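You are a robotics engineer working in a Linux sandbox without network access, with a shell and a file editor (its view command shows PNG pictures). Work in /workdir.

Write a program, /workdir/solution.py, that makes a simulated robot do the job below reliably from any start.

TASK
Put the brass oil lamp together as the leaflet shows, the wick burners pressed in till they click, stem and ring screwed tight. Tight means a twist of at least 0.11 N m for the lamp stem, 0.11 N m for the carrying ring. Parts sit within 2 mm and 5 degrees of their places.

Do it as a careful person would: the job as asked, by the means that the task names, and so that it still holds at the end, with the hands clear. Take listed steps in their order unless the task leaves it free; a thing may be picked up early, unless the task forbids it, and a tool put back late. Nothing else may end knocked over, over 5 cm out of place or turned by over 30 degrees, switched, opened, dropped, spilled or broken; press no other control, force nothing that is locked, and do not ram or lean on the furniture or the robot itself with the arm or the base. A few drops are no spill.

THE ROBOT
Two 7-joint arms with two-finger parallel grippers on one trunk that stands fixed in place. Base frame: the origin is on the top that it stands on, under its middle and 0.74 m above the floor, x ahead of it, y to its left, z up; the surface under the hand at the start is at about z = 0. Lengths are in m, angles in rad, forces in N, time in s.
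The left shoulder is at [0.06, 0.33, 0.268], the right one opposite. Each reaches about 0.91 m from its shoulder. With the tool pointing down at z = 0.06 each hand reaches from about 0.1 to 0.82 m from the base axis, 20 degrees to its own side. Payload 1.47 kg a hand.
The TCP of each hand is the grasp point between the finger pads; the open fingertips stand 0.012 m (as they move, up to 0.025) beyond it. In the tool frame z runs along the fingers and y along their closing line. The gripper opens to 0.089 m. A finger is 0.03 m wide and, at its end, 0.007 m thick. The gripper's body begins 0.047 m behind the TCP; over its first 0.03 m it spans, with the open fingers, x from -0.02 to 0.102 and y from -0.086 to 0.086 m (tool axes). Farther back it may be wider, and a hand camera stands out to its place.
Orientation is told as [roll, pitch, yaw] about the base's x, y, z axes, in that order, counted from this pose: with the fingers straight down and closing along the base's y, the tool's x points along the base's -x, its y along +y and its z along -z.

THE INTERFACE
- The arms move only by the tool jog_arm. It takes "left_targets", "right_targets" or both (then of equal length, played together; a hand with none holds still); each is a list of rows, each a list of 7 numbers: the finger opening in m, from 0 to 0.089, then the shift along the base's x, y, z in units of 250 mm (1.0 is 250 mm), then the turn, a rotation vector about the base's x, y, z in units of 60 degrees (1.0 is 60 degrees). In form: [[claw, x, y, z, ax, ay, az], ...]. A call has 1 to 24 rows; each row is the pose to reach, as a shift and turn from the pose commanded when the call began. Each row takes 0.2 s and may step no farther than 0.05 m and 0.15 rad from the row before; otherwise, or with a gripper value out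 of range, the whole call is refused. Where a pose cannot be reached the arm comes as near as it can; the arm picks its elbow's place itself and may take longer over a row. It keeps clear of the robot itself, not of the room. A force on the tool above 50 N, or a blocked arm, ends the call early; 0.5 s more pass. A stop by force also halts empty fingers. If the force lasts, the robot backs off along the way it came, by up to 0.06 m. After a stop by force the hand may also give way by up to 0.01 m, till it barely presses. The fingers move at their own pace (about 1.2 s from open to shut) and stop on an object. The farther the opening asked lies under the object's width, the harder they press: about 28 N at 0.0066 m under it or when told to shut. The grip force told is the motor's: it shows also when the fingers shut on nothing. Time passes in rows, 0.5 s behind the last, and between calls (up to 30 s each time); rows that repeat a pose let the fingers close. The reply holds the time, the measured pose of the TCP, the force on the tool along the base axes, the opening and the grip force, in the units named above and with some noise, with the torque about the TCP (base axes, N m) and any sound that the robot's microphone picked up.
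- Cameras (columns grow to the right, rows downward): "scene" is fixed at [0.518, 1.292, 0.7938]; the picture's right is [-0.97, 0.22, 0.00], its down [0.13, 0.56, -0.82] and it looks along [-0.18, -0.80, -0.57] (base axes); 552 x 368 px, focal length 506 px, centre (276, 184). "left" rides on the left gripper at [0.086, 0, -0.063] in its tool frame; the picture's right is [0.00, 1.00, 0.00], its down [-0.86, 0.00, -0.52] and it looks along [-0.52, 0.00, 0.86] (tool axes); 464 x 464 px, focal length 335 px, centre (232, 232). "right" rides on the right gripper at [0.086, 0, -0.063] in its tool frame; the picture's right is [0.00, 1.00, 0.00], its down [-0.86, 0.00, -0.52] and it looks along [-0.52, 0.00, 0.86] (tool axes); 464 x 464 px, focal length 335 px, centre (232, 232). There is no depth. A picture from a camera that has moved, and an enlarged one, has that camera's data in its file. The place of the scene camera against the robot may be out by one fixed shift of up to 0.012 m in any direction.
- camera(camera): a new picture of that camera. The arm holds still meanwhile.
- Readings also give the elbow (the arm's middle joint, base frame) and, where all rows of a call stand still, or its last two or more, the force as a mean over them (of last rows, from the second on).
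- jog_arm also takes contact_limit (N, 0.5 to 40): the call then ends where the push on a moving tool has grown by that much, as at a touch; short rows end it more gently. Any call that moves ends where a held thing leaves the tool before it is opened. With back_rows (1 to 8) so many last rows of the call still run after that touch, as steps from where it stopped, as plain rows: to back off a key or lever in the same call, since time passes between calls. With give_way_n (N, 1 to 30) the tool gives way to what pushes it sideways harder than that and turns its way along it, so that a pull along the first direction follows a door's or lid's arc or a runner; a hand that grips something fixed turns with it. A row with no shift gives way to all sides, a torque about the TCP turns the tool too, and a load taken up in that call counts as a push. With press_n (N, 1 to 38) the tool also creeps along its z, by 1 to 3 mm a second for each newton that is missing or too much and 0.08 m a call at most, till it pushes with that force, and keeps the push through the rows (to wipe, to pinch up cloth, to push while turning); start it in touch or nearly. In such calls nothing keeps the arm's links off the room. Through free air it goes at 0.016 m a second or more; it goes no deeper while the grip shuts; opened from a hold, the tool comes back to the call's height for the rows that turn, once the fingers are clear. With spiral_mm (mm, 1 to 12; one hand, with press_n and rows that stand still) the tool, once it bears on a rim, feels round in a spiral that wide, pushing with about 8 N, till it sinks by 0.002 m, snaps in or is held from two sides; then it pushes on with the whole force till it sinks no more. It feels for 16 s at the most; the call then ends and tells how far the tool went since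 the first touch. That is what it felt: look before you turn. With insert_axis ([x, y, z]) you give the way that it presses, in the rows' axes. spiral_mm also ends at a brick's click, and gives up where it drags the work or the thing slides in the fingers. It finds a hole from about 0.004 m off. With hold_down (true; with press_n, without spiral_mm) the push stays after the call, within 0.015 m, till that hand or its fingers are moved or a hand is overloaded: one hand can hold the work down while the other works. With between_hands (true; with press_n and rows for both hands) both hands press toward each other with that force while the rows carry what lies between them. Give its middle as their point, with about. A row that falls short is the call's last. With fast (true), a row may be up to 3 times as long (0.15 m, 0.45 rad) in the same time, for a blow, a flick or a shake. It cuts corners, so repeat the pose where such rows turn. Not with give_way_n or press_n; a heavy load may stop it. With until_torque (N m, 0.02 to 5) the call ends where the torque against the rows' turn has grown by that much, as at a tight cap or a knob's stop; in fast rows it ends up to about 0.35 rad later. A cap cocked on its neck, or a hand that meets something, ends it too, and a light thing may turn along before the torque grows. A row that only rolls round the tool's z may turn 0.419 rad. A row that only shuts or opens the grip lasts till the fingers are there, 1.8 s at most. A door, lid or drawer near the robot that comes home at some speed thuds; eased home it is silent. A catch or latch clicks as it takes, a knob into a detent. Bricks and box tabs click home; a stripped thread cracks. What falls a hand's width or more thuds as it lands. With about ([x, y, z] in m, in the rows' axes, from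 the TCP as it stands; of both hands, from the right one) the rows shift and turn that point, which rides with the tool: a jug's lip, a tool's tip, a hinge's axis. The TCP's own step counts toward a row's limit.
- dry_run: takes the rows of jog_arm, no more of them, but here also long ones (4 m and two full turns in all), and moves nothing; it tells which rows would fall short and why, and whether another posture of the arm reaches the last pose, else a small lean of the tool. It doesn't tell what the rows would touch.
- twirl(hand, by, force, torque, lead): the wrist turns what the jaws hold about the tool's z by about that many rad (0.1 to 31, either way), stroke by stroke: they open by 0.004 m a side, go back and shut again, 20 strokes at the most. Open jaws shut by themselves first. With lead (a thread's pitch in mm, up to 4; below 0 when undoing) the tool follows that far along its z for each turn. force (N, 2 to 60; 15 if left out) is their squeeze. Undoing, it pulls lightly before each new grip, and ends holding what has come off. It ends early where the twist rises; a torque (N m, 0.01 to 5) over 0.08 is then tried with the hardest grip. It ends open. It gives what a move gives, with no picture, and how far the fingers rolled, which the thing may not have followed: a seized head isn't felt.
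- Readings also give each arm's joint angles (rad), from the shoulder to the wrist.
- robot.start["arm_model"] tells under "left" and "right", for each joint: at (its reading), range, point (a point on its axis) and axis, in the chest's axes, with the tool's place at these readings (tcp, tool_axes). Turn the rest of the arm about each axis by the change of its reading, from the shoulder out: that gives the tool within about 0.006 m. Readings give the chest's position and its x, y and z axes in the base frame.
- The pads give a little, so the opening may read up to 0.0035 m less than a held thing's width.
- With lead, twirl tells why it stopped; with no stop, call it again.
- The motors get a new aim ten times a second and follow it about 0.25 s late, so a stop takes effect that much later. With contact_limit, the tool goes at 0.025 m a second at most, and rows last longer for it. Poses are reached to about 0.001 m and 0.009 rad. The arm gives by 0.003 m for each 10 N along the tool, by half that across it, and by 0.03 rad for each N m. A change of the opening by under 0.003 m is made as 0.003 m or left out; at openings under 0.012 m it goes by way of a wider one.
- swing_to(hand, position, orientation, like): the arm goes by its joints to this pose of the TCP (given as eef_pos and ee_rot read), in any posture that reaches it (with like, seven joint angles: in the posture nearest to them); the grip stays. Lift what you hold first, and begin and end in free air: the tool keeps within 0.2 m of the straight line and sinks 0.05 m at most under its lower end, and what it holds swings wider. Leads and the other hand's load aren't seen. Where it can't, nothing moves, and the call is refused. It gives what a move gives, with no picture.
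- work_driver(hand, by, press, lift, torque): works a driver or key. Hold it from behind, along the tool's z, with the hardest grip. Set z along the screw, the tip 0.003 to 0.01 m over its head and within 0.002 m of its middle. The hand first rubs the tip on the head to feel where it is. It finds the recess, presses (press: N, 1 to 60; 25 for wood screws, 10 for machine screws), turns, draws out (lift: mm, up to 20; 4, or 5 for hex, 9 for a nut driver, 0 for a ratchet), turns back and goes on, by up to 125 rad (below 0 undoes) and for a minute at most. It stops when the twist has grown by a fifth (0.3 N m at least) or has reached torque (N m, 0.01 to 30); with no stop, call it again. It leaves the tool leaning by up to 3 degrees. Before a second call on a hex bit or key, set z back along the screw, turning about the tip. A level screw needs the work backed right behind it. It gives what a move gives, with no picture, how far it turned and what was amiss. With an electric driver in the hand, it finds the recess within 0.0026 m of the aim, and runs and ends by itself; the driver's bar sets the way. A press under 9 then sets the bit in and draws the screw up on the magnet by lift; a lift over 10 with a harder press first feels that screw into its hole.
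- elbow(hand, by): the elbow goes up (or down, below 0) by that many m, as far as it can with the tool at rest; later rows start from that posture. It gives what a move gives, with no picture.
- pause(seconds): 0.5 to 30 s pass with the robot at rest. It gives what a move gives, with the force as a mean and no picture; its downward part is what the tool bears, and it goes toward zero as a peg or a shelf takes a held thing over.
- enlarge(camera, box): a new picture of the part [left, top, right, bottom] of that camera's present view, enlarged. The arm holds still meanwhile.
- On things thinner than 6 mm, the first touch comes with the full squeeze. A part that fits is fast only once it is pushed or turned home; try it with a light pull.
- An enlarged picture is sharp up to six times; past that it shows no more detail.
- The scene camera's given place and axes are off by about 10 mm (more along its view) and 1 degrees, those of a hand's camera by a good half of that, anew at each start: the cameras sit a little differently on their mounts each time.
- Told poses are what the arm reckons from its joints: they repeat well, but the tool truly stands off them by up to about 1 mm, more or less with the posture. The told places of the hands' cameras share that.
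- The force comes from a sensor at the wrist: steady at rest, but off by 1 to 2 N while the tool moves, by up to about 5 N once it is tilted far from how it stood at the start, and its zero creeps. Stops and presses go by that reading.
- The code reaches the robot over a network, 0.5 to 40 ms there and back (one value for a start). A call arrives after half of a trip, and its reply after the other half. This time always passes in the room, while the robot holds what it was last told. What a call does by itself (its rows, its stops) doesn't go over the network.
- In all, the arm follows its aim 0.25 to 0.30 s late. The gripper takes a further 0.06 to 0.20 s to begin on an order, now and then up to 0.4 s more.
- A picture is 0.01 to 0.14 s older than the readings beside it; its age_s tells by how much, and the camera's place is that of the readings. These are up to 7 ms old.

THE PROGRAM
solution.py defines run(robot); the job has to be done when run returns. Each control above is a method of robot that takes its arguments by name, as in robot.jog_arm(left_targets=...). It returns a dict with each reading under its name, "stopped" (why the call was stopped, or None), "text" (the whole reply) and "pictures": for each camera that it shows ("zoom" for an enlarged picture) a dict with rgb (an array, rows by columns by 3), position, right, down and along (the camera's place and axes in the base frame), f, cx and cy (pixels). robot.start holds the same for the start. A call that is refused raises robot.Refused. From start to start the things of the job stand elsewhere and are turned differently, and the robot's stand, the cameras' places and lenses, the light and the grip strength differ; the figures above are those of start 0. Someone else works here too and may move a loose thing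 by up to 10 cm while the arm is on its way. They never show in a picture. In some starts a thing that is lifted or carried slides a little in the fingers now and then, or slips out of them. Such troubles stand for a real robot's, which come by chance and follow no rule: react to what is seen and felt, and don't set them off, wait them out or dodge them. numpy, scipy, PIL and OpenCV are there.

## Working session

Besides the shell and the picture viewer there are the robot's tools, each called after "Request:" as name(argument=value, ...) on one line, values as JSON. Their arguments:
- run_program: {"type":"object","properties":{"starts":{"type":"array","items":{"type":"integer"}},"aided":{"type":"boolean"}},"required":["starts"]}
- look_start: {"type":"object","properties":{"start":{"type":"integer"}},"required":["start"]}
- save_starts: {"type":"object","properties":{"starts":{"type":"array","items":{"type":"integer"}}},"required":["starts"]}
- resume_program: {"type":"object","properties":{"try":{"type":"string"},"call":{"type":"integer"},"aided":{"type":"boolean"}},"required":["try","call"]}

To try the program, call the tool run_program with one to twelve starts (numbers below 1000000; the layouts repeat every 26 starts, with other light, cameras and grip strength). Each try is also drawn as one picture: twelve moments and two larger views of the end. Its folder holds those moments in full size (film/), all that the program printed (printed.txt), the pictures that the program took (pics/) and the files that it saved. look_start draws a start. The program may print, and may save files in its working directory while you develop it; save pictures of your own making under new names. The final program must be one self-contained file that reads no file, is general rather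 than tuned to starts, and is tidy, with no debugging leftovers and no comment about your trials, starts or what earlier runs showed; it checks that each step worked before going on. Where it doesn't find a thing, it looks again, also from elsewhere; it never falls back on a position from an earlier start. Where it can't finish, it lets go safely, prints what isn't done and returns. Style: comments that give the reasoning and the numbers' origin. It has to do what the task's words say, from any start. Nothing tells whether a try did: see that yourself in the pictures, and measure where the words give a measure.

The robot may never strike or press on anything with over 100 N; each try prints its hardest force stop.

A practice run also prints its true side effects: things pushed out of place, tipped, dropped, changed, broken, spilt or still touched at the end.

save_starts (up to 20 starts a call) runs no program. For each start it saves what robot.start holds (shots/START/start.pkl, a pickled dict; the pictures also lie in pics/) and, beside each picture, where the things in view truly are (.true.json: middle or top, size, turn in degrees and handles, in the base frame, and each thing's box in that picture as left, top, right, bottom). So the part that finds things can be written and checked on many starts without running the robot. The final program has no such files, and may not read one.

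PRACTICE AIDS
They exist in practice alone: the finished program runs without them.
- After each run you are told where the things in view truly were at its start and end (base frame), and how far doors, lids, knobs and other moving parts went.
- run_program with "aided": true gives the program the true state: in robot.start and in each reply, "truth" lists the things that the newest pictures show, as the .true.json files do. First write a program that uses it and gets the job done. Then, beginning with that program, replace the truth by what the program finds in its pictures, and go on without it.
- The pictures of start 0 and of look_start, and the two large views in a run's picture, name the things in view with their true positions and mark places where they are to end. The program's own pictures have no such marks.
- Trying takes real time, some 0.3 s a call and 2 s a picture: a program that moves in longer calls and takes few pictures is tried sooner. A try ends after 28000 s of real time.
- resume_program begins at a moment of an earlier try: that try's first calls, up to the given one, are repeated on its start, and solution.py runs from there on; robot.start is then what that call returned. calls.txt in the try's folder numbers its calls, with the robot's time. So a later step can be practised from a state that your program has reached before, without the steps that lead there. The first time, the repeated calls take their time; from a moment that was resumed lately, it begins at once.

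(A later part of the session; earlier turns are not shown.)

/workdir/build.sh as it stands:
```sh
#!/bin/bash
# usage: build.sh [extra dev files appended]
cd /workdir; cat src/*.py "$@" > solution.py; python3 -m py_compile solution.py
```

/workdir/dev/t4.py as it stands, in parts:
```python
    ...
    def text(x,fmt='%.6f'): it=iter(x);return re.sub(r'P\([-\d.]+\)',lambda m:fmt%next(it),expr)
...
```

Request:
run_program(starts=[1017,1001,1020,1021,1022,1023,1024,1025])

```text
start 1017: the program ran to its end; ended at 1087 s after 751 calls; force stops 0; side effects: none; picture: runs/050_start1017/film.png
truly, at the start (base frame, m): lamp foot middle [0.273, 0.355, 0.026], turned -27.0 degrees; glazed bead middle [0.4, 0.266, 0.016], turned 116.0 degrees; oil font middle [0.27, -0.023, 0.023], turned -23.0 degrees; font lid middle [0.576, 0.56, 0.015], turned 46.0 degrees; light shield middle [0.474, 0.376, 0.033], turned -7.0 degrees; lamp stem middle [0.562, 0.407, 0.113], turned -135.0 degrees; wick burner middle [0.282, 0.14, 0.007], turned -111.0 degrees; wick burner middle [0.167, 0.199, 0.007], turned 101.0 degrees; wick burner middle [0.223, 0.208, 0.007], turned -80.0 degrees; carrying ring middle [0.046, 0.115, 0.006], turned 14.0 degrees; leaflet middle [0.61, 0.098, 0.133], turned -134.0 degrees
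truly, at the end (base frame, m): lamp foot middle [0.273, 0.355, 0.026], turned -28.0 degrees; glazed bead middle [0.273, 0.355, 0.102], turned -100.0 degrees; oil font middle [0.286, 0.359, 0.143], turned 108.0 degrees; font lid middle [0.273, 0.355, 0.177], turned -4.0 degrees; light shield middle [0.276, 0.366, 0.216], turned -12.0 degrees; lamp stem middle [0.273, 0.355, 0.143], turned -154.0 degrees; wick burner middle [0.262, 0.301, 0.162], turned -62.0 degrees; wick burner middle [0.326, 0.371, 0.162], turned -73.0 degrees; wick burner middle [0.233, 0.392, 0.162], turned 128.0 degrees; carrying ring middle [0.273, 0.355, 0.265], turned -160.0 degrees
The lamp is assembled.

start 1001: the program ran to its end; ended at 1103 s after 735 calls; force stops 0; side effects: none; picture: runs/050_start1001/film.png
truly, at the start (base frame, m): lamp foot middle [0.216, 0.241, 0.026], turned 20.0 degrees; glazed bead middle [0.476, 0.424, 0.016], turned 81.0 degrees; oil font middle [0.397, 0.066, 0.025], turned -64.0 degrees; font lid middle [0.424, 0.248, 0.015], turned 68.0 degrees; light shield middle [0.328, 0.434, 0.033], turned -15.0 degrees; lamp stem middle [0.31, 0.535, 0.113], turned -90.0 degrees; wick burner middle [0.404, 0.177, 0.007], turned 131.0 degrees; wick burner middle [0.352, 0.244, 0.007], turned 121.0 degrees; wick burner middle [0.154, 0.097, 0.007], turned -74.0 degrees; carrying ring middle [0.178, -0.112, 0.006], turned -49.0 degrees; leaflet middle [0.608, 0.384, 0.133], turned -90.0 degrees
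truly, at the end (base frame, m): lamp foot middle [0.216, 0.24, 0.026], turned 14.0 degrees; oil font middle [0.204, 0.233, 0.143], turned -59.0 degrees; font lid middle [0.216, 0.239, 0.177], turned 54.0 degrees; light shield middle [0.226, 0.246, 0.216], turned -59.0 degrees; lamp stem middle [0.216, 0.24, 0.143], turned -132.0 degrees; wick burner middle [0.169, 0.212, 0.162], turned -58.0 degrees; wick burner middle [0.215, 0.295, 0.162], turned 23.0 degrees; wick burner middle [0.264, 0.213, 0.162], turned -38.0 degrees; carrying ring middle [0.216, 0.24, 0.265], turned 179.0 degrees
The lamp is assembled.

start 1020: the program ran to its end; ended at 1141 s after 792 calls; force stops 0; side effects: none; picture: runs/050_start1020/film.png
truly, at the start (base frame, m): lamp foot middle [0.242, 0.317, 0.026], turned -120.0 degrees; glazed bead middle [0.485, 0.179, 0.016], turned 31.0 degrees; oil font middle [0.293, -0.007, 0.025], turned 32.0 degrees; font lid middle [0.282, 0.448, 0.015], turned -41.0 degrees; light shield middle [0.667, 0.389, 0.02], turned 75.0 degrees; lamp stem middle [0.562, 0.407, 0.113], turned -135.0 degrees; wick burner middle [0.402, 0.229, 0.007], turned -85.0 degrees; wick burner middle [0.069, 0.142, 0.007], turned 7.0 degrees; carrying ring middle [0.244, 0.084, 0.022], turned 64.0 degrees; leaflet middle [0.59, 0.007, 0.133], turned -136.0 degrees
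truly, at the end (base frame, m): lamp foot middle [0.242, 0.317, 0.026], turned -120.0 degrees; glazed bead middle [0.242, 0.317, 0.102], turned 143.0 degrees; oil font middle [0.255, 0.315, 0.143], turned 79.0 degrees; font lid middle [0.242, 0.317, 0.177], turned -63.0 degrees; light shield middle [0.231, 0.319, 0.216], turned 78.0 degrees; lamp stem middle [0.242, 0.317, 0.143], turned 165.0 degrees; wick burner middle [0.224, 0.369, 0.162], turned 14.0 degrees; wick burner middle [0.206, 0.276, 0.162], turned -40.0 degrees; wick burner middle [0.296, 0.307, 0.162], turned -75.0 degrees; carrying ring middle [0.242, 0.317, 0.265], turned -158.0 degrees
The lamp is assembled.

start 1021: the program ran to its end; ended at 1139 s after 754 calls; force stops 0; side effects: none; picture: runs/050_start1021/film.png
truly, at the start (base frame, m): lamp foot middle [0.228, 0.225, 0.026], turned -136.0 degrees; glazed bead middle [0.373, 0.234, 0.016], turned -35.0 degrees; oil font middle [0.328, 0.012, 0.041], turned -146.0 degrees; font lid middle [0.089, 0.498, 0.015], turned -174.0 degrees; light shield middle [0.502, 0.516, 0.02], turned -95.0 degrees; lamp stem middle [0.31, 0.485, 0.113], turned -90.0 degrees; wick burner middle [0.182, -0.148, 0.007], turned -4.0 degrees; wick burner middle [0.372, -0.219, 0.007], turned 3.0 degrees; carrying ring middle [0.198, -0.081, 0.015], turned 65.0 degrees; leaflet middle [0.558, 0.224, 0.133], turned -89.0 degrees
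truly, at the end (base frame, m): lamp foot middle [0.229, 0.224, 0.026], turned -139.0 degrees; glazed bead middle [0.229, 0.224, 0.102], turned -94.0 degrees; oil font middle [0.239, 0.233, 0.143], turned 132.0 degrees; font lid middle [0.229, 0.224, 0.177], turned 57.0 degrees; light shield middle [0.22, 0.217, 0.216], turned 131.0 degrees; lamp stem middle [0.229, 0.224, 0.143], turned -120.0 degrees; wick burner middle [0.177, 0.241, 0.162], turned -103.0 degrees; wick burner middle [0.24, 0.17, 0.162], turned -47.0 degrees; wick burner middle [0.27, 0.261, 0.162], turned 45.0 degrees; carrying ring middle [0.229, 0.224, 0.265], turned -122.0 degrees
burner 3: the right arm cannot go there
The lamp is assembled.

start 1022: the program ran to its end; ended at 1452 s after 1010 calls; force stops 0; side effects: none; picture: runs/050_start1022/film.png
truly, at the start (base frame, m): lamp foot middle [0.354, -0.035, 0.026], turned 144.0 degrees; glazed bead middle [0.161, 0.009, 0.016], turned -73.0 degrees; oil font middle [0.415, -0.351, 0.025], turned 2.0 degrees; font lid middle [0.207, 0.076, 0.02], turned 70.0 degrees; light shield middle [0.14, -0.071, 0.02], turned 100.0 degrees; lamp stem middle [0.31, 0.185, 0.113], turned -90.0 degrees; wick burner middle [0.26, -0.513, 0.007], turned 15.0 degrees; wick burner middle [0.142, -0.137, 0.007], turned -63.0 degrees; wick burner middle [0.118, -0.194, 0.007], turned 157.0 degrees; carrying ring middle [0.42, -0.223, 0.006], turned 12.0 degrees; leaflet middle [0.591, -0.083, 0.133], turned -88.0 degrees
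truly, at the end (base frame, m): lamp foot middle [0.354, -0.035, 0.026], turned 144.0 degrees; glazed bead middle [0.354, -0.035, 0.102], turned 58.0 degrees; oil font middle [0.358, -0.048, 0.143], turned 16.0 degrees; font lid middle [0.354, -0.035, 0.177], turned 9.0 degrees; light shield middle [0.365, -0.038, 0.216], turned -106.0 degrees; lamp stem middle [0.354, -0.035, 0.143], turned -108.0 degrees; wick burner middle [0.369, -0.088, 0.162], turned -89.0 degrees; wick burner middle [0.301, -0.022, 0.162], turned -154.0 degrees; wick burner middle [0.392, 0.004, 0.162], turned 102.0 degrees; carrying ring middle [0.354, -0.035, 0.265], turned 58.0 degrees
shield: the light shield slipped out of the fingers
shield: the left arm cannot go there
shield: the fingers closed to 8 mm on the light shield
shield: the light shield slipped out of the fingers
shield: the light shield slipped out of the fingers
The lamp is assembled.

start 1023: the program ran to its end; ended at 1194 s after 832 calls; force stops 0; side effects: none; picture: runs/050_start1023/film.png
truly, at the start (base frame, m): lamp foot middle [0.239, 0.251, 0.026], turned 17.0 degrees; glazed bead middle [0.464, 0.408, 0.016], turned -152.0 degrees; oil font middle [0.409, -0.078, 0.025], turned 8.0 degrees; font lid middle [0.223, 0.53, 0.021], turned -126.0 degrees; light shield middle [0.233, 0.571, 0.025], turned -180.0 degrees; lamp stem middle [0.31, 0.485, 0.113], turned -90.0 degrees; wick burner middle [0.186, 0.122, 0.007], turned 132.0 degrees; wick burner middle [0.109, -0.034, 0.007], turned -62.0 degrees; wick burner middle [0.346, -0.212, 0.007], turned 148.0 degrees; carrying ring middle [0.31, 0.09, 0.006], turned -174.0 degrees; leaflet middle [0.597, 0.158, 0.133], turned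 -92.0 degrees
truly, at the end (base frame, m): lamp foot middle [0.238, 0.25, 0.026], turned 17.0 degrees; oil font middle [0.243, 0.263, 0.143], turned 162.0 degrees; font lid middle [0.238, 0.25, 0.177], turned -92.0 degrees; light shield middle [0.235, 0.239, 0.216], turned 164.0 degrees; lamp stem middle [0.238, 0.25, 0.143], turned 79.0 degrees; wick burner middle [0.185, 0.238, 0.162], turned -70.0 degrees; wick burner middle [0.255, 0.302, 0.162], turned -31.0 degrees; wick burner middle [0.275, 0.209, 0.162], turned -92.0 degrees; carrying ring middle [0.238, 0.25, 0.265], turned -137.0 degrees
stem: the lamp stem slipped out of the fingers
The lamp is assembled.

start 1024: the program ran to its end; ended at 1187 s after 816 calls; force stops 0; side effects: none; picture: runs/050_start1024/film.png
truly, at the start (base frame, m): lamp foot middle [0.354, -0.075, 0.026], turned 38.0 degrees; glazed bead middle [0.196, 0.298, 0.016], turned 34.0 degrees; oil font middle [0.402, -0.295, 0.025], turned 125.0 degrees; font lid middle [0.157, -0.122, 0.015], turned 94.0 degrees; light shield middle [0.103, 0.082, 0.02], turned 59.0 degrees; lamp stem middle [0.31, 0.185, 0.113], turned -90.0 degrees; wick burner middle [0.39, -0.442, 0.007], turned -131.0 degrees; wick burner middle [0.042, -0.139, 0.007], turned 93.0 degrees; wick burner middle [0.163, -0.2, 0.007], turned -81.0 degrees; leaflet middle [0.593, -0.036, 0.133], turned -91.0 degrees
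truly, at the end (base frame, m): lamp foot middle [0.354, -0.075, 0.026], turned 37.0 degrees; glazed bead middle [0.355, -0.075, 0.102], turned 121.0 degrees; oil font middle [0.351, -0.061, 0.143], turned -166.0 degrees; font lid middle [0.354, -0.075, 0.177], turned 131.0 degrees; light shield middle [0.357, -0.086, 0.216], turned -166.0 degrees; lamp stem middle [0.354, -0.075, 0.143], turned -118.0 degrees; wick burner middle [0.314, -0.113, 0.162], turned -46.0 degrees; wick burner middle [0.407, -0.09, 0.162], turned 69.0 degrees; wick burner middle [0.341, -0.021, 0.162], turned -161.0 degrees; carrying ring middle [0.354, -0.075, 0.265], turned -105.0 degrees
The lamp is assembled.

start 1025: the program ran to its end; ended at 1246 s after 842 calls; force stops 0; side effects: none; picture: runs/050_start1025/film.png
truly, at the start (base frame, m): lamp foot middle [0.352, 0.239, 0.026], turned -65.0 degrees; glazed bead middle [0.243, 0.389, 0.016], turned 162.0 degrees; oil font middle [0.093, -0.102, 0.025], turned -56.0 degrees; font lid middle [0.458, 0.142, 0.015], turned 21.0 degrees; light shield middle [0.544, 0.259, 0.02], turned 140.0 degrees; lamp stem middle [0.562, 0.407, 0.113], turned -135.0 degrees; wick burner middle [0.349, 0.049, 0.007], turned -10.0 degrees; wick burner middle [0.386, 0.101, 0.007], turned 7.0 degrees; wick burner middle [0.033, 0.151, 0.007], turned 6.0 degrees; carrying ring middle [0.203, 0.217, 0.006], turned 119.0 degrees; leaflet middle [0.623, 0.066, 0.133], turned -142.0 degrees
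truly, at the end (base frame, m): lamp foot middle [0.352, 0.239, 0.026], turned -65.0 degrees; glazed bead middle [0.352, 0.238, 0.102], turned 84.0 degrees; oil font middle [0.339, 0.244, 0.143], turned -114.0 degrees; font lid middle [0.352, 0.239, 0.177], turned 79.0 degrees; light shield middle [0.343, 0.232, 0.216], turned 125.0 degrees; lamp stem middle [0.352, 0.239, 0.143], turned -147.0 degrees; wick burner middle [0.357, 0.184, 0.162], turned -142.0 degrees; wick burner middle [0.302, 0.261, 0.162], turned -134.0 degrees; wick burner middle [0.396, 0.271, 0.162], turned 84.0 degrees; carrying ring middle [0.352, 0.239, 0.265], turned -173.0 degrees; leaflet middle [0.623, 0.066, 0.133], turned -142.0 degrees
The lamp is assembled.
```

```bash
cd /workdir && ./build.sh && md5sum solution.py dev/final_a.py && wc solution.py && python3 -m py_compile solution.py && grep -nE "open\(|truth|imwrite|\.save\(|pickle|np\.load" solution.py | head -20
```

```text
d3ded92fb20028fb947872cfea2027c5  solution.py
d3ded92fb20028fb947872cfea2027c5  dev/final_a.py
  2641  17319 135255 solution.py
```

Request:
run_program(starts=[1046,1047,1048,1049,1050,1051,1052,1053,1054,1055], aided=false)

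```text
start 1046: the program ran to its end; ended at 1180 s after 831 calls; force stops 0; side effects: none; picture: runs/051_start1046/film.png
truly, at the start (base frame, m): lamp foot middle [0.242, 0.317, 0.026], turned -120.0 degrees; glazed bead middle [0.485, 0.179, 0.016], turned 31.0 degrees; oil font middle [0.293, -0.007, 0.025], turned 32.0 degrees; font lid middle [0.282, 0.448, 0.015], turned -41.0 degrees; light shield middle [0.667, 0.389, 0.02], turned 75.0 degrees; lamp stem middle [0.562, 0.407, 0.113], turned -135.0 degrees; wick burner middle [0.402, 0.229, 0.007], turned -85.0 degrees; wick burner middle [0.149, -0.161, 0.007], turned -42.0 degrees; wick burner middle [0.069, 0.142, 0.007], turned 7.0 degrees; carrying ring middle [0.244, 0.084, 0.022], turned 64.0 degrees; leaflet middle [0.59, 0.007, 0.133], turned -136.0 degrees
truly, at the end (base frame, m): lamp foot middle [0.242, 0.318, 0.026], turned -122.0 degrees; glazed bead middle [0.241, 0.318, 0.102], turned 118.0 degrees; oil font middle [0.253, 0.311, 0.143], turned 58.0 degrees; font lid middle [0.241, 0.318, 0.177], turned -68.0 degrees; light shield middle [0.232, 0.325, 0.216], turned 57.0 degrees; lamp stem middle [0.242, 0.318, 0.143], turned -137.0 degrees; wick burner middle [0.288, 0.289, 0.162], turned -90.0 degrees; wick burner middle [0.243, 0.373, 0.162], turned -14.0 degrees; wick burner middle [0.193, 0.293, 0.162], turned -45.0 degrees; carrying ring middle [0.242, 0.318, 0.265], turned -154.0 degrees
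burner 2: the left arm cannot go there
shield: the light shield is no longer where it was
shield: the light shield slipped out of the fingers
The lamp is assembled.

start 1047: the program ran to its end; ended at 1198 s after 792 calls; force stops 0; side effects: none; picture: runs/051_start1047/film.png
truly, at the start (base frame, m): lamp foot middle [0.228, 0.225, 0.026], turned -136.0 degrees; glazed bead middle [0.373, 0.234, 0.016], turned -35.0 degrees; oil font middle [0.328, 0.012, 0.041], turned -146.0 degrees; light shield middle [0.502, 0.516, 0.02], turned -95.0 degrees; lamp stem middle [0.31, 0.485, 0.113], turned -90.0 degrees; wick burner middle [0.182, -0.148, 0.007], turned -4.0 degrees; wick burner middle [0.088, 0.192, 0.007], turned 56.0 degrees; wick burner middle [0.372, -0.219, 0.007], turned 3.0 degrees; carrying ring middle [0.198, -0.081, 0.015], turned 65.0 degrees; leaflet middle [0.558, 0.224, 0.133], turned -89.0 degrees
truly, at the end (base frame, m): lamp foot middle [0.228, 0.225, 0.026], turned -137.0 degrees; glazed bead middle [0.228, 0.225, 0.102], turned -90.0 degrees; oil font middle [0.235, 0.237, 0.143], turned 150.0 degrees; font lid middle [0.229, 0.225, 0.177], turned 30.0 degrees; light shield middle [0.222, 0.215, 0.216], turned 149.0 degrees; lamp stem middle [0.228, 0.225, 0.143], turned -143.0 degrees; wick burner middle [0.173, 0.226, 0.162], turned -86.0 degrees; wick burner middle [0.255, 0.178, 0.162], turned -63.0 degrees; wick burner middle [0.256, 0.273, 0.162], turned 91.0 degrees; carrying ring middle [0.228, 0.225, 0.265], turned -105.0 degrees
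The lamp is assembled.

start 1048: the program ran to its end; ended at 1313 s after 904 calls; force stops 0; side effects: none; picture: runs/051_start1048/film.png
truly, at the start (base frame, m): lamp foot middle [0.354, -0.035, 0.026], turned 144.0 degrees; glazed bead middle [0.161, 0.009, 0.016], turned -73.0 degrees; oil font middle [0.415, -0.351, 0.025], turned 2.0 degrees; font lid middle [0.207, 0.076, 0.02], turned 70.0 degrees; light shield middle [0.14, -0.071, 0.02], turned 100.0 degrees; lamp stem middle [0.31, 0.185, 0.113], turned -90.0 degrees; wick burner middle [0.26, -0.513, 0.007], turned 15.0 degrees; wick burner middle [0.142, -0.137, 0.007], turned -63.0 degrees; wick burner middle [0.118, -0.194, 0.007], turned 157.0 degrees; carrying ring middle [0.42, -0.223, 0.006], turned 12.0 degrees; leaflet middle [0.591, -0.083, 0.133], turned -88.0 degrees
truly, at the end (base frame, m): lamp foot middle [0.354, -0.034, 0.026], turned 142.0 degrees; glazed bead middle [0.354, -0.035, 0.102], turned -89.0 degrees; oil font middle [0.36, -0.046, 0.143], turned 26.0 degrees; font lid middle [0.354, -0.035, 0.177], turned 26.0 degrees; light shield middle [0.348, -0.044, 0.216], turned 147.0 degrees; lamp stem middle [0.354, -0.034, 0.143], turned -110.0 degrees; wick burner middle [0.378, -0.083, 0.162], turned -63.0 degrees; wick burner middle [0.299, -0.03, 0.162], turned -156.0 degrees; wick burner middle [0.385, 0.012, 0.162], turned 15.0 degrees; carrying ring middle [0.354, -0.034, 0.265], turned -106.0 degrees
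The lamp is assembled.

start 1049: the program ran to its end; ended at 1202 s after 794 calls; force stops 0; side effects: none; picture: runs/051_start1049/film.png
truly, at the start (base frame, m): lamp foot middle [0.239, 0.251, 0.026], turned 17.0 degrees; glazed bead middle [0.464, 0.408, 0.016], turned -152.0 degrees; oil font middle [0.409, -0.078, 0.025], turned 8.0 degrees; font lid middle [0.223, 0.53, 0.021], turned -126.0 degrees; light shield middle [0.233, 0.571, 0.025], turned -180.0 degrees; lamp stem middle [0.31, 0.485, 0.113], turned -90.0 degrees; wick burner middle [0.186, 0.122, 0.007], turned 132.0 degrees; wick burner middle [0.109, -0.034, 0.007], turned -62.0 degrees; wick burner middle [0.346, -0.212, 0.007], turned 148.0 degrees; carrying ring middle [0.31, 0.09, 0.006], turned -174.0 degrees; leaflet middle [0.597, 0.158, 0.133], turned -92.0 degrees
truly, at the end (base frame, m): lamp foot middle [0.239, 0.251, 0.026], turned 17.0 degrees; oil font middle [0.246, 0.262, 0.143], turned 146.0 degrees; font lid middle [0.239, 0.251, 0.177], turned -94.0 degrees; light shield middle [0.232, 0.241, 0.216], turned 146.0 degrees; lamp stem middle [0.239, 0.251, 0.143], turned -105.0 degrees; wick burner middle [0.269, 0.296, 0.162], turned -33.0 degrees; wick burner middle [0.263, 0.201, 0.162], turned -34.0 degrees; wick burner middle [0.184, 0.254, 0.162], turned -91.0 degrees; carrying ring middle [0.239, 0.251, 0.265], turned -125.0 degrees
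burner 2: the right arm cannot go there
The lamp is assembled.

start 1050: the program ran to its end; ended at 1305 s after 889 calls; force stops 0; side effects: none; picture: runs/051_start1050/film.png
truly, at the start (base frame, m): lamp foot middle [0.354, -0.075, 0.026], turned 38.0 degrees; glazed bead middle [0.196, 0.298, 0.016], turned 34.0 degrees; oil font middle [0.402, -0.295, 0.025], turned 125.0 degrees; font lid middle [0.157, -0.122, 0.015], turned 94.0 degrees; light shield middle [0.103, 0.082, 0.02], turned 59.0 degrees; lamp stem middle [0.31, 0.185, 0.113], turned -90.0 degrees; wick burner middle [0.39, -0.442, 0.007], turned -131.0 degrees; wick burner middle [0.042, -0.139, 0.007], turned 93.0 degrees; wick burner middle [0.163, -0.2, 0.007], turned -81.0 degrees; leaflet middle [0.593, -0.036, 0.133], turned -91.0 degrees
truly, at the end (base frame, m): lamp foot middle [0.354, -0.075, 0.026], turned 37.0 degrees; glazed bead middle [0.355, -0.075, 0.102], turned 125.0 degrees; oil font middle [0.354, -0.061, 0.143], turned 179.0 degrees; font lid middle [0.355, -0.075, 0.177], turned 105.0 degrees; light shield middle [0.354, -0.087, 0.216], turned 178.0 degrees; lamp stem middle [0.354, -0.075, 0.143], turned -116.0 degrees; wick burner middle [0.306, -0.101, 0.162], turned -54.0 degrees; wick burner middle [0.401, -0.103, 0.162], turned -88.0 degrees; wick burner middle [0.355, -0.02, 0.162], turned 60.0 degrees; carrying ring middle [0.354, -0.075, 0.265], turned -105.0 degrees
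burner 1: the left arm cannot go there
The lamp is assembled.

start 1051: the program ran to its end; ended at 1139 s after 782 calls; force stops 0; side effects: none; picture: runs/051_start1051/film.png
truly, at the start (base frame, m): lamp foot middle [0.352, 0.239, 0.026], turned -65.0 degrees; oil font middle [0.093, -0.102, 0.025], turned -56.0 degrees; font lid middle [0.458, 0.142, 0.015], turned 21.0 degrees; light shield middle [0.544, 0.259, 0.02], turned 140.0 degrees; lamp stem middle [0.562, 0.407, 0.113], turned -135.0 degrees; wick burner middle [0.349, 0.049, 0.007], turned -10.0 degrees; wick burner middle [0.386, 0.101, 0.007], turned 7.0 degrees; wick burner middle [0.033, 0.151, 0.007], turned 6.0 degrees; carrying ring middle [0.203, 0.217, 0.006], turned 119.0 degrees; leaflet middle [0.623, 0.066, 0.133], turned -142.0 degrees
truly, at the end (base frame, m): lamp foot middle [0.353, 0.239, 0.026], turned -65.0 degrees; glazed bead middle [0.353, 0.239, 0.102], turned 5.0 degrees; oil font middle [0.34, 0.245, 0.143], turned -114.0 degrees; font lid middle [0.353, 0.239, 0.177], turned 59.0 degrees; light shield middle [0.343, 0.232, 0.216], turned 126.0 degrees; lamp stem middle [0.353, 0.239, 0.143], turned -134.0 degrees; wick burner middle [0.302, 0.262, 0.162], turned -115.0 degrees; wick burner middle [0.358, 0.184, 0.162], turned -179.0 degrees; wick burner middle [0.397, 0.271, 0.162], turned 8.0 degrees; carrying ring middle [0.353, 0.239, 0.265], turned -157.0 degrees; leaflet middle [0.623, 0.066, 0.133], turned -142.0 degrees
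The lamp is assembled.

start 1052: the program ran to its end; ended at 1298 s after 881 calls; force stops 0; side effects: none; picture: runs/051_start1052/film.png
truly, at the start (base frame, m): lamp foot middle [0.426, 0.176, 0.026], turned -25.0 degrees; glazed bead middle [0.443, 0.497, 0.016], turned -46.0 degrees; oil font middle [0.1, -0.108, 0.025], turned -50.0 degrees; font lid middle [0.291, 0.32, 0.015], turned 85.0 degrees; light shield middle [0.249, 0.421, 0.02], turned 109.0 degrees; lamp stem middle [0.562, 0.407, 0.113], turned -135.0 degrees; wick burner middle [0.356, 0.016, 0.007], turned 162.0 degrees; carrying ring middle [0.154, 0.086, 0.022], turned 27.0 degrees; leaflet middle [0.553, -0.006, 0.133], turned -135.0 degrees
truly, at the end (base frame, m): lamp foot middle [0.426, 0.176, 0.026], turned -26.0 degrees; oil font middle [0.426, 0.162, 0.143], turned 2.0 degrees; font lid middle [0.426, 0.176, 0.177], turned 107.0 degrees; light shield middle [0.416, 0.17, 0.216], turned 122.0 degrees; lamp stem middle [0.426, 0.176, 0.143], turned -170.0 degrees; wick burner middle [0.428, 0.121, 0.162], turned 177.0 degrees; wick burner middle [0.472, 0.205, 0.162], turned 134.0 degrees; wick burner middle [0.377, 0.201, 0.162], turned -136.0 degrees; carrying ring middle [0.426, 0.176, 0.265], turned -76.0 degrees
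font: the oil font is no longer where it was
burner 3: the right arm fell short by 6 mm
The lamp is assembled.

start 1053: the program ran to its end; ended at 1121 s after 785 calls; force stops 0; side effects: none; picture: runs/051_start1053/film.png
truly, at the start (base frame, m): lamp foot middle [0.216, 0.241, 0.026], turned 20.0 degrees; glazed bead middle [0.476, 0.424, 0.016], turned 81.0 degrees; oil font middle [0.397, 0.066, 0.025], turned -64.0 degrees; font lid middle [0.424, 0.248, 0.015], turned 68.0 degrees; light shield middle [0.328, 0.434, 0.033], turned -15.0 degrees; lamp stem middle [0.31, 0.535, 0.113], turned -90.0 degrees; wick burner middle [0.404, 0.177, 0.007], turned 131.0 degrees; wick burner middle [0.352, 0.244, 0.007], turned 121.0 degrees; wick burner middle [0.154, 0.097, 0.007], turned -74.0 degrees; carrying ring middle [0.178, -0.112, 0.006], turned -49.0 degrees; leaflet middle [0.608, 0.384, 0.133], turned -90.0 degrees
truly, at the end (base frame, m): lamp foot middle [0.216, 0.241, 0.026], turned 19.0 degrees; oil font middle [0.224, 0.23, 0.143], turned 35.0 degrees; font lid middle [0.216, 0.241, 0.177], turned -2.0 degrees; light shield middle [0.227, 0.242, 0.216], turned -86.0 degrees; lamp stem middle [0.216, 0.241, 0.143], turned -123.0 degrees; wick burner middle [0.247, 0.196, 0.162], turned 1.0 degrees; wick burner middle [0.24, 0.291, 0.162], turned -22.0 degrees; wick burner middle [0.161, 0.237, 0.162], turned -70.0 degrees; carrying ring middle [0.216, 0.241, 0.265], turned 165.0 degrees
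burner 3: the right arm cannot go there
The lamp is assembled.

start 1054: the program ran to its end; ended at 1170 s after 803 calls; force stops 0; side effects: none; picture: runs/051_start1054/film.png
truly, at the start (base frame, m): lamp foot middle [0.367, 0.252, 0.026], turned -143.0 degrees; glazed bead middle [0.504, 0.561, 0.016], turned -169.0 degrees; oil font middle [0.312, 0.025, 0.025], turned -47.0 degrees; font lid middle [0.43, 0.468, 0.015], turned 156.0 degrees; light shield middle [0.666, 0.531, 0.02], turned -96.0 degrees; lamp stem middle [0.562, 0.407, 0.113], turned -135.0 degrees; carrying ring middle [0.139, 0.192, 0.006], turned -62.0 degrees; leaflet middle [0.611, 0.013, 0.133], turned -135.0 degrees
truly, at the end (base frame, m): lamp foot middle [0.368, 0.253, 0.026], turned -144.0 degrees; oil font middle [0.356, 0.26, 0.143], turned -122.0 degrees; font lid middle [0.368, 0.252, 0.177], turned 110.0 degrees; light shield middle [0.368, 0.264, 0.216], turned -3.0 degrees; lamp stem middle [0.368, 0.253, 0.143], turned -143.0 degrees; wick burner middle [0.417, 0.278, 0.162], turned -70.0 degrees; wick burner middle [0.366, 0.197, 0.162], turned -178.0 degrees; wick burner middle [0.321, 0.282, 0.162], turned -135.0 degrees; carrying ring middle [0.368, 0.253, 0.265], turned 104.0 degrees
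burner 1: the wick burner is no longer where it was
shield: the left arm was stopped: stopped in row 1 (left hand): the force on the tool changed by as much as was asked; the commanded pose now lies on the row's line, as far along as the tool got
The lamp is assembled.

start 1055: the program ran to its end; ended at 1159 s after 775 calls; force stops 0; side effects: none; picture: runs/051_start1055/film.png
truly, at the start (base frame, m): lamp foot middle [0.283, 0.195, 0.026], turned -9.0 degrees; glazed bead middle [0.276, 0.379, 0.026], turned -96.0 degrees; oil font middle [0.348, 0.008, 0.041], turned -160.0 degrees; font lid middle [0.105, 0.184, 0.015], turned -25.0 degrees; light shield middle [0.496, 0.487, 0.02], turned -51.0 degrees; lamp stem middle [0.31, 0.485, 0.113], turned -90.0 degrees; wick burner middle [0.331, -0.248, 0.007], turned 48.0 degrees; wick burner middle [0.165, 0.039, 0.007], turned -150.0 degrees; wick burner middle [0.163, -0.116, 0.007], turned -104.0 degrees; carrying ring middle [0.413, -0.109, 0.006], turned 55.0 degrees; leaflet middle [0.577, 0.163, 0.133], turned -98.0 degrees
truly, at the end (base frame, m): lamp foot middle [0.284, 0.196, 0.026], turned -10.0 degrees; glazed bead middle [0.283, 0.196, 0.102], turned -120.0 degrees; oil font middle [0.288, 0.208, 0.143], turned 160.0 degrees; font lid middle [0.284, 0.195, 0.177], turned -59.0 degrees; light shield middle [0.276, 0.205, 0.216], turned 39.0 degrees; lamp stem middle [0.284, 0.196, 0.143], turned -123.0 degrees; wick burner middle [0.319, 0.153, 0.162], turned -100.0 degrees; wick burner middle [0.303, 0.247, 0.162], turned 38.0 degrees; wick burner middle [0.23, 0.186, 0.162], turned -109.0 degrees; carrying ring middle [0.284, 0.196, 0.265], turned -144.0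 degrees
The lamp is assembled.
```

View /workdir/runs/051_start1054/film.png

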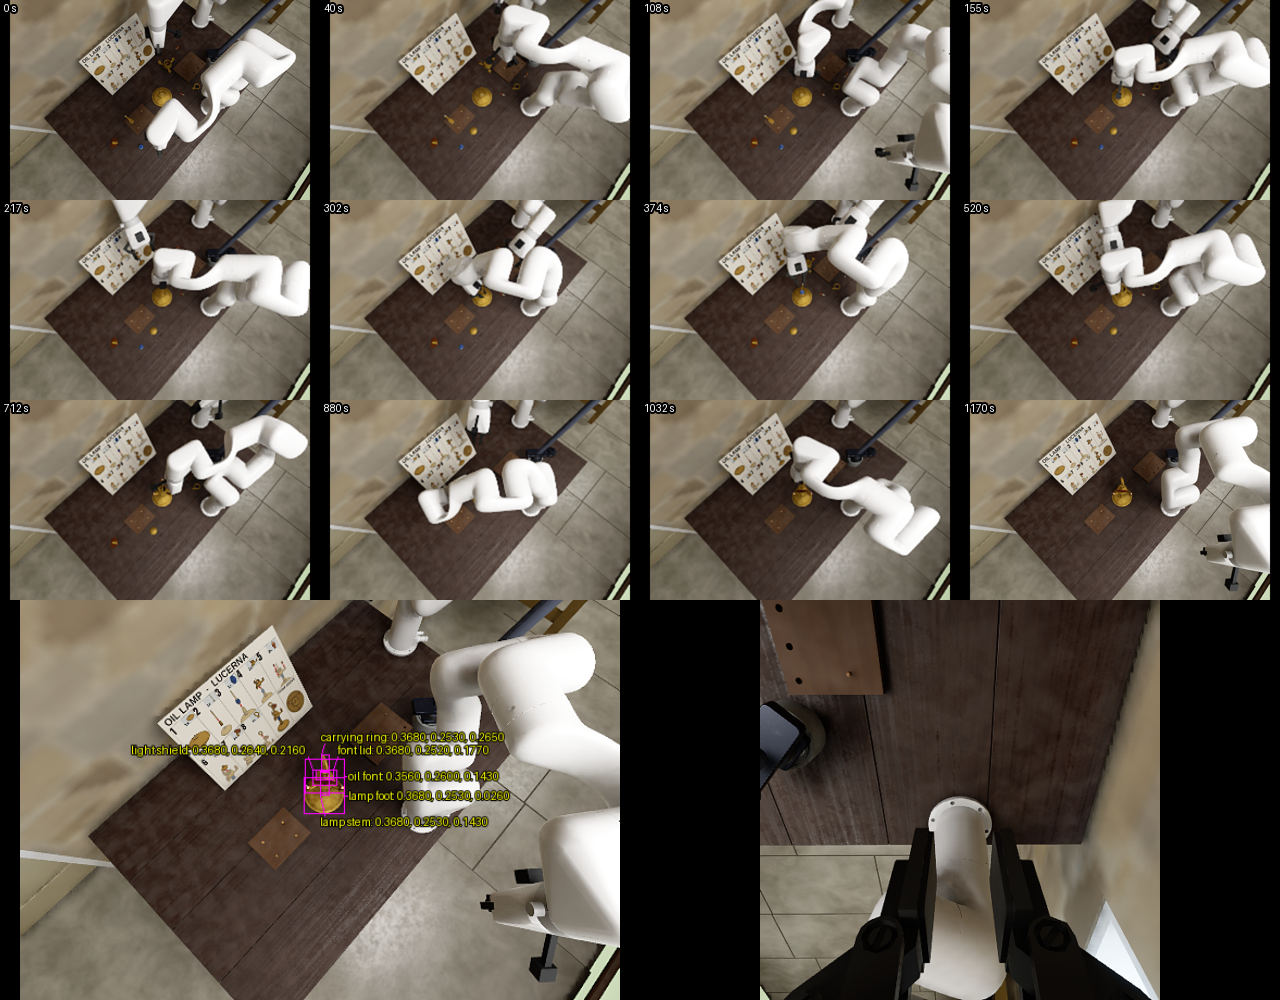

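View /workdir/runs/051_start1046/film.png

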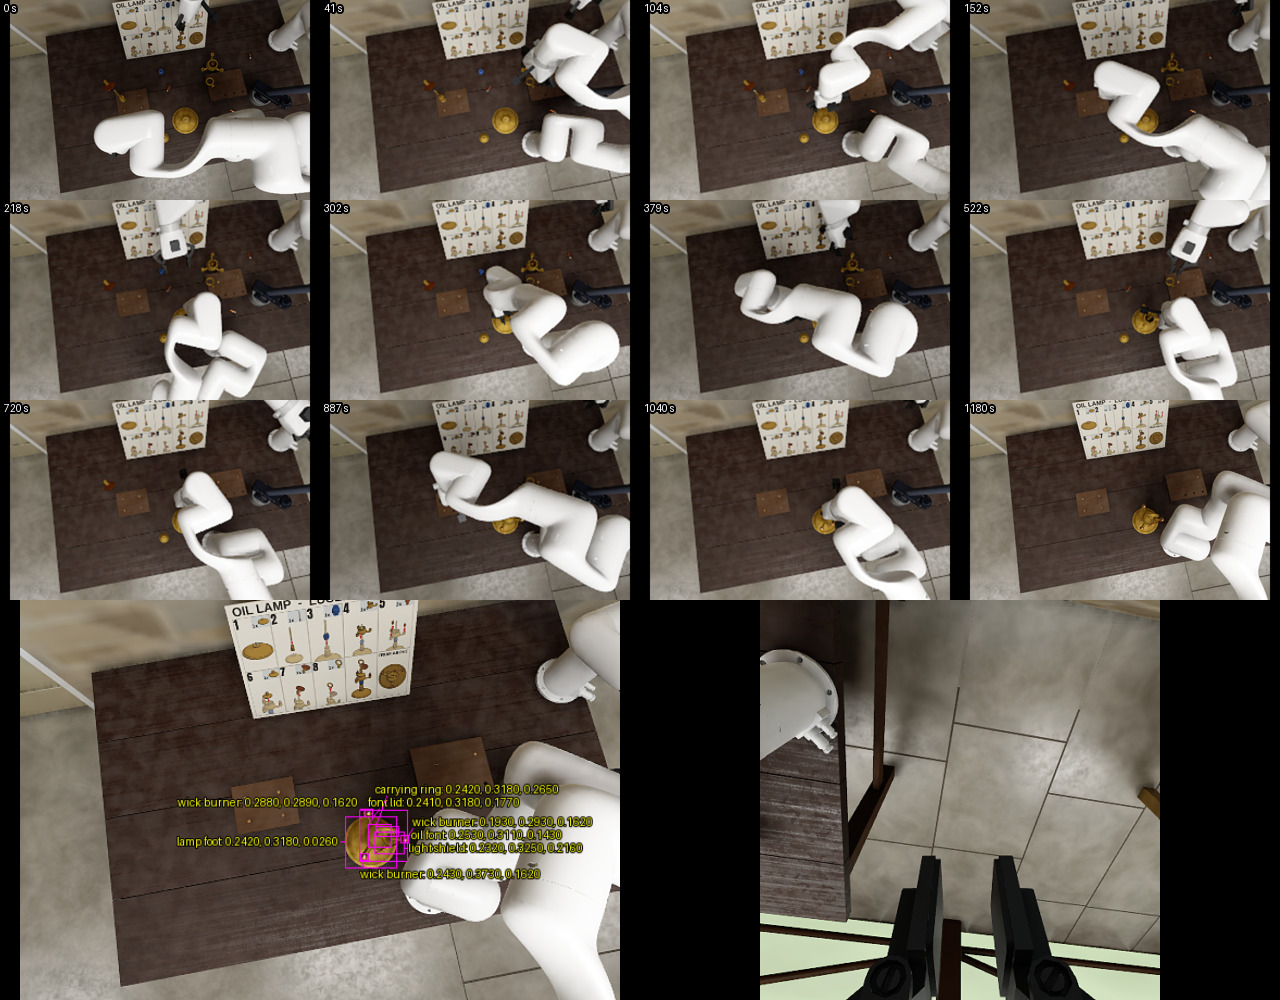

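```bash
cd /workdir && md5sum solution.py && ls runs/051_start1054 && cat ctx.sh && head -c 1500 runs/051_start1054/calls.txt; echo; for d in runs/048_* runs/049_* runs/051_*; do echo "== $d: $(tr '\n' '|' < $d/printed.txt | cut -c1-600)"; done
```

```text
d3ded92fb20028fb947872cfea2027c5  solution.py
calls.txt
film
film.png
pics
printed.txt
solution.py
#!/bin/bash
# ctx.sh RUN PATTERN BEFORE [AFTER] [nth]
f=/workdir/runs/$1/log.txt; n=$(grep -n "$2" $f | sed -n "${5:-1}p" | cut -d: -f1)
sed -n "$((n-$3)),$((n+${4:-0}))p" $f | grep -v "enlarge\|pause" | sed -e 's/ jog_arm//; s/contact_limit/cl/; s/\[ \+/[/g; s/ \+/ /g; s/ \]/]/g; s/\[-\?0\. -\?0\. -\?0\.\]/0/g; s/\/[0-9]* \([lr]\) / \1 /; s/stopped in row \([0-9]*\) ([a-z]* hand): /STOP\1 /; s/:: first_good//; s/ M \[[^]]*\]//; s/; the comm.*//; s/REFUSED.*moved/REFUSED/' | cut -c1-150
1 2.6 s jog_arm
2 3.9 s jog_arm
3 4.7 s swing_to
4 4.8 s camera
5 7.0 s swing_to
6 7.0 s camera
7 9.2 s swing_to
8 9.2 s camera
9 11.4 s swing_to
10 11.4 s camera
11 13.6 s swing_to
12 13.6 s camera
13 14.7 s swing_to
14 14.7 s camera
15 16.9 s swing_to
16 17.0 s camera
17 19.2 s swing_to
18 19.2 s camera
19 21.4 s swing_to
20 21.4 s camera
21 23.6 s swing_to
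22 23.6 s camera
23 28.5 s swing_to
24 30.4 s swing_to
25 32.9 s swing_to
26 33.7 s swing_to
27 33.7 s camera
28 36.0 s swing_to
29 36.0 s camera
30 38.1 s swing_to
31 38.2 s camera
32 40.4 s swing_to
33 40.4 s camera
34 42.6 s swing_to
35 42.6 s camera
36 46.0 s swing_to
37 46.0 s camera
38 48.2 s swing_to
39 48.2 s camera
40 50.5 s swing_to
41 50.5 s camera
42 52.7 s swing_to
43 52.7 s camera
44 54.9 s swing_to
45 54.9 s camera
46 86.9 s swing_to
47 87.0 s enlarge
48 91.8 s swing_to
49 91.8 s enlarge
50 94.0 s swing_to
51 94.1 s enlarge
52 97.0 s swing_to
53 97.0 s enlarge
54 100.2 s swing_to
55 104.5 s swing_to
56 104.5 s enlarge
57 107.7 s swing_to
58 107.7 s enlarge
59 110.2 s swing_to
60 110.2 s enlarge
61 114.7 s swing_to
62 114.8 s enlarge
63 118.4 s swing_to
64 118.4 s enlarge
65 120.0 s swing_to
66 120.1 s enlarge
67 124.3 s jog_arm
68 127.5 s swing_to
69 128.9 s swing_to
70 129.6 s jog_arm
71 129.7 s enlarge
72 131.1 s jog_arm
73 131.2 s dry_run
74 132.2 s pause
75 133.9 s jog_arm
76 135.3 s jog_arm
77 136.3 s pause
78 137.7 s jog_arm
79 139.0 s jog_arm
80 140.6 s jog_arm
81 142.0 s swing_to
82 143.2 s swing_t
== runs/048_start1000: burner 3: the right arm fell short by 5 mm|The lamp is assembled.|
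== runs/048_start1001: shield: the light shield did not go in|The lamp is assembled.|
== runs/048_start1002: The lamp is assembled.|
== runs/048_start1003: lid: the right arm cannot go there|The lamp is assembled.|
== runs/048_start1004: The lamp is assembled.|
== runs/048_start1005: burner 2: the fingers closed to 4 mm on the wick burner|The lamp is assembled.|
== runs/048_start1006: The lamp is assembled.|
== runs/048_start1007: stem: the lamp is not where it was|The lamp is assembled.|
== runs/048_start1008: shield: the left arm was stopped: stopped (left hand): the held thing left the tool; the commanded pose is now the measured one|The lamp is assembled.|
== runs/048_start1009: burner 2: the fingers closed to 4 mm on the wick burner|lid: the font lid slipped out of the fingers|shield: the light shield slipped out of the fingers|The lamp is assembled.|
== runs/049_start1010: The lamp is assembled.|
== runs/049_start1011: bead: the fingers closed to 16 mm on the glazed bead|font: the left arm was stopped: stopped (left hand): the held thing left the tool; the commanded pose is now the measured one|burner 3: the wick burner slipped out of the fingers|The lamp is assembled.|
== runs/049_start1012: The lamp is assembled.|
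== runs/049_start1013: bead: the glazed bead is no longer where it was|lid: the font lid slipped out of the fingers|lid: the font lid slipped out of the fingers|The lamp is assembled.|
== runs/049_start1014: bead: the glazed bead is no longer where it was|shield: the light shield slipped out of the fingers|The lamp is assembled.|
== runs/049_start1015: shield: the left arm was stopped: stopped (left hand): the held thing left the tool; the commanded pose is now the measured one|shield: the left arm was stopped: stopped (left hand): the held thing left the tool; the commanded pose is now the measured one|The lamp is assembled.|
== runs/049_start1016: The lamp is assembled.|
== runs/049_start1017: ring: the carrying ring did not go in|ring: the carrying ring did not go in|ring: the carrying ring did not go in|ring: the carrying ring slipped out of the fingers|The lamp is assembled.|
== runs/049_start1018: burner 2: the right arm cannot make way|The lamp is assembled.|
== runs/049_start1019: The lamp is assembled.|
== runs/051_start1046: burner 2: the left arm cannot go there|shield: the light shield is no longer where it was|shield: the light shield slipped out of the fingers|The lamp is assembled.|
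== runs/051_start1047: The lamp is assembled.|
== runs/051_start1048: The lamp is assembled.|
== runs/051_start1049: burner 2: the right arm cannot go there|The lamp is assembled.|
== runs/051_start1050: burner 1: the left arm cannot go there|The lamp is assembled.|
== runs/051_start1051: The lamp is assembled.|
== runs/051_start1052: font: the oil font is no longer where it was|burner 3: the right arm fell short by 6 mm|The lamp is assembled.|
== runs/051_start1053: burner 3: the right arm cannot go there|The lamp is assembled.|
== runs/051_start1054: burner 1: the wick burner is no longer where it was|shield: the left arm was stopped: stopped in row 1 (left hand): the force on the tool changed by as much as was asked; the commanded pose now lies on the row's line, as far along as the tool got|The lamp is assembled.|
== runs/051_start1055: The lamp is assembled.|
```

```bash
cd /workdir/runs/051_start1054 && awk '$2>850 && $2<1010' calls.txt | awk '{printf "%s:%s:%s ", $1,$2,$4}' | sed 's/jog_arm/j/g; s/swing_to/sw/g; s/enlarge/E/g; s/dry_run/d/g; s/pause/p/g'; echo; ls pics | grep png | tail -60 | tr '\n' ' '
```

```text
602:851.5:j 603:852.2:j 604:853.0:j 605:853.8:j 606:854.5:j 607:855.3:j 608:859.2:j 609:860.0:j 610:860.7:j 611:861.5:j 612:862.2:j 613:863.0:j 614:864.4:j 615:865.2:j 616:865.9:j 617:866.7:j 618:868.3:j 619:869.1:j 620:869.8:j 621:870.6:j 622:871.4:j 623:872.1:j 624:873.8:j 625:874.8:j 626:876.4:j 627:877.2:j 628:880.4:sw 629:883.4:sw 630:886.8:sw 631:887.9:sw 632:889.0:sw 633:890.3:sw 634:891.5:sw 635:892.8:j 636:892.9:E 637:894.7:sw 638:895.6:sw 639:896.8:sw 640:898.5:sw 641:900.9:sw 642:900.9:E 643:902.0:j 644:902.0:E 645:902.2:E 646:904.9:sw 647:906.6:sw 648:907.8:sw 649:908.8:sw 650:909.8:sw 651:910.7:j 652:910.7:d 653:911.6:j 654:916.3:j 655:918.3:j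 656:920.2:j 657:921.3:j 658:923.1:j 659:924.2:sw 660:925.1:sw 661:926.4:sw 662:926.4:E 663:928.1:sw 664:928.1:E 665:931.1:sw 666:931.1:E 667:934.6:sw 668:934.6:E 669:938.8:j 670:941.6:sw 671:943.8:sw 672:946.1:sw 673:946.8:j 674:946.9:E 675:948.4:j 676:948.4:d 677:949.5:p 678:951.2:j 679:952.8:j 680:953.8:p 681:955.4:j 682:956.7:j 683:958.3:j 684:960.7:sw 685:962.2:sw 686:963.6:sw 687:965.8:sw 688:967.8:sw 689:968.9:sw 690:970.0:sw 691:971.4:sw 692:972.6:j 693:972.7:E 694:977.1:sw 695:977.2:E 696:979.3:j 697:979.3:d 698:980.2:j 699:980.9:j 700:981.7:j 701:982.4:j 702:983.2:j 703:986.5:j 704:987.9:j 705:989.3:j 706:990.5:j 707:991.4:sw 708:992.3:sw 709:994.1:sw 710:995.5:sw 711:996.9:sw 712:998.1:sw 713:998.1:E 714:1001.3:sw 715:1001.4:E 716:1003.3:j 717:1003.4:d 718:1005.7:j 719:1008.6:sw 
364_zoom.png 366_zoom.png 376_zoom.png 379_zoom.png 402_zoom.png 405_zoom.png 407_zoom.png 410_zoom.png 415_zoom.png 435_zoom.png 437_zoom.png 454_zoom.png 457_zoom.png 485_zoom.png 487_zoom.png 491_zoom.png 493_zoom.png 497_zoom.png 513_zoom.png 515_zoom.png 527_zoom.png 532_zoom.png 557_zoom.png 560_zoom.png 563_zoom.png 566_zoom.png 570_zoom.png 584_zoom.png 590_zoom.png 593_zoom.png 613_zoom.png 615_zoom.png 616_zoom.png 618_zoom.png 620_zoom.png 622_zoom.png 626_zoom.png 641_zoom.png 644_zoom.png 646_zoom.png 647_zoom.png 686_zoom.png 692_zoom.png 694_zoom.png 695_zoom.png 712_zoom.png 715_zoom.png 717_zoom.png 719_zoom.png 725_zoom.png 744_zoom.png 747_zoom.png 765_zoom.png 767_zoom.png 843_zoom.png 847_zoom.png 849_zoom.png 852_zoom.png 854_zoom.png 856_zoom.png 
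```

```bash
cd /workdir/runs/051_start1054 && python3 -c "
from PIL import Image, ImageDraw
n=[626,641,644,646,647,686,692,694,695,712,715,717,719,725,744,747,765,767]
W=Image.new('RGB',(6*230,3*230))
for i,k in enumerate(n):
    im=Image.open(f'pics/{k}_zoom.png').convert('RGB'); im.thumbnail((228,228)); ImageDraw.Draw(im).text((3,3),str(k),fill='white'); W.paste(im,(i%6*230,i//6*230))
W.save('/tmp/m1054.png')"
```

```text
(no output)
```

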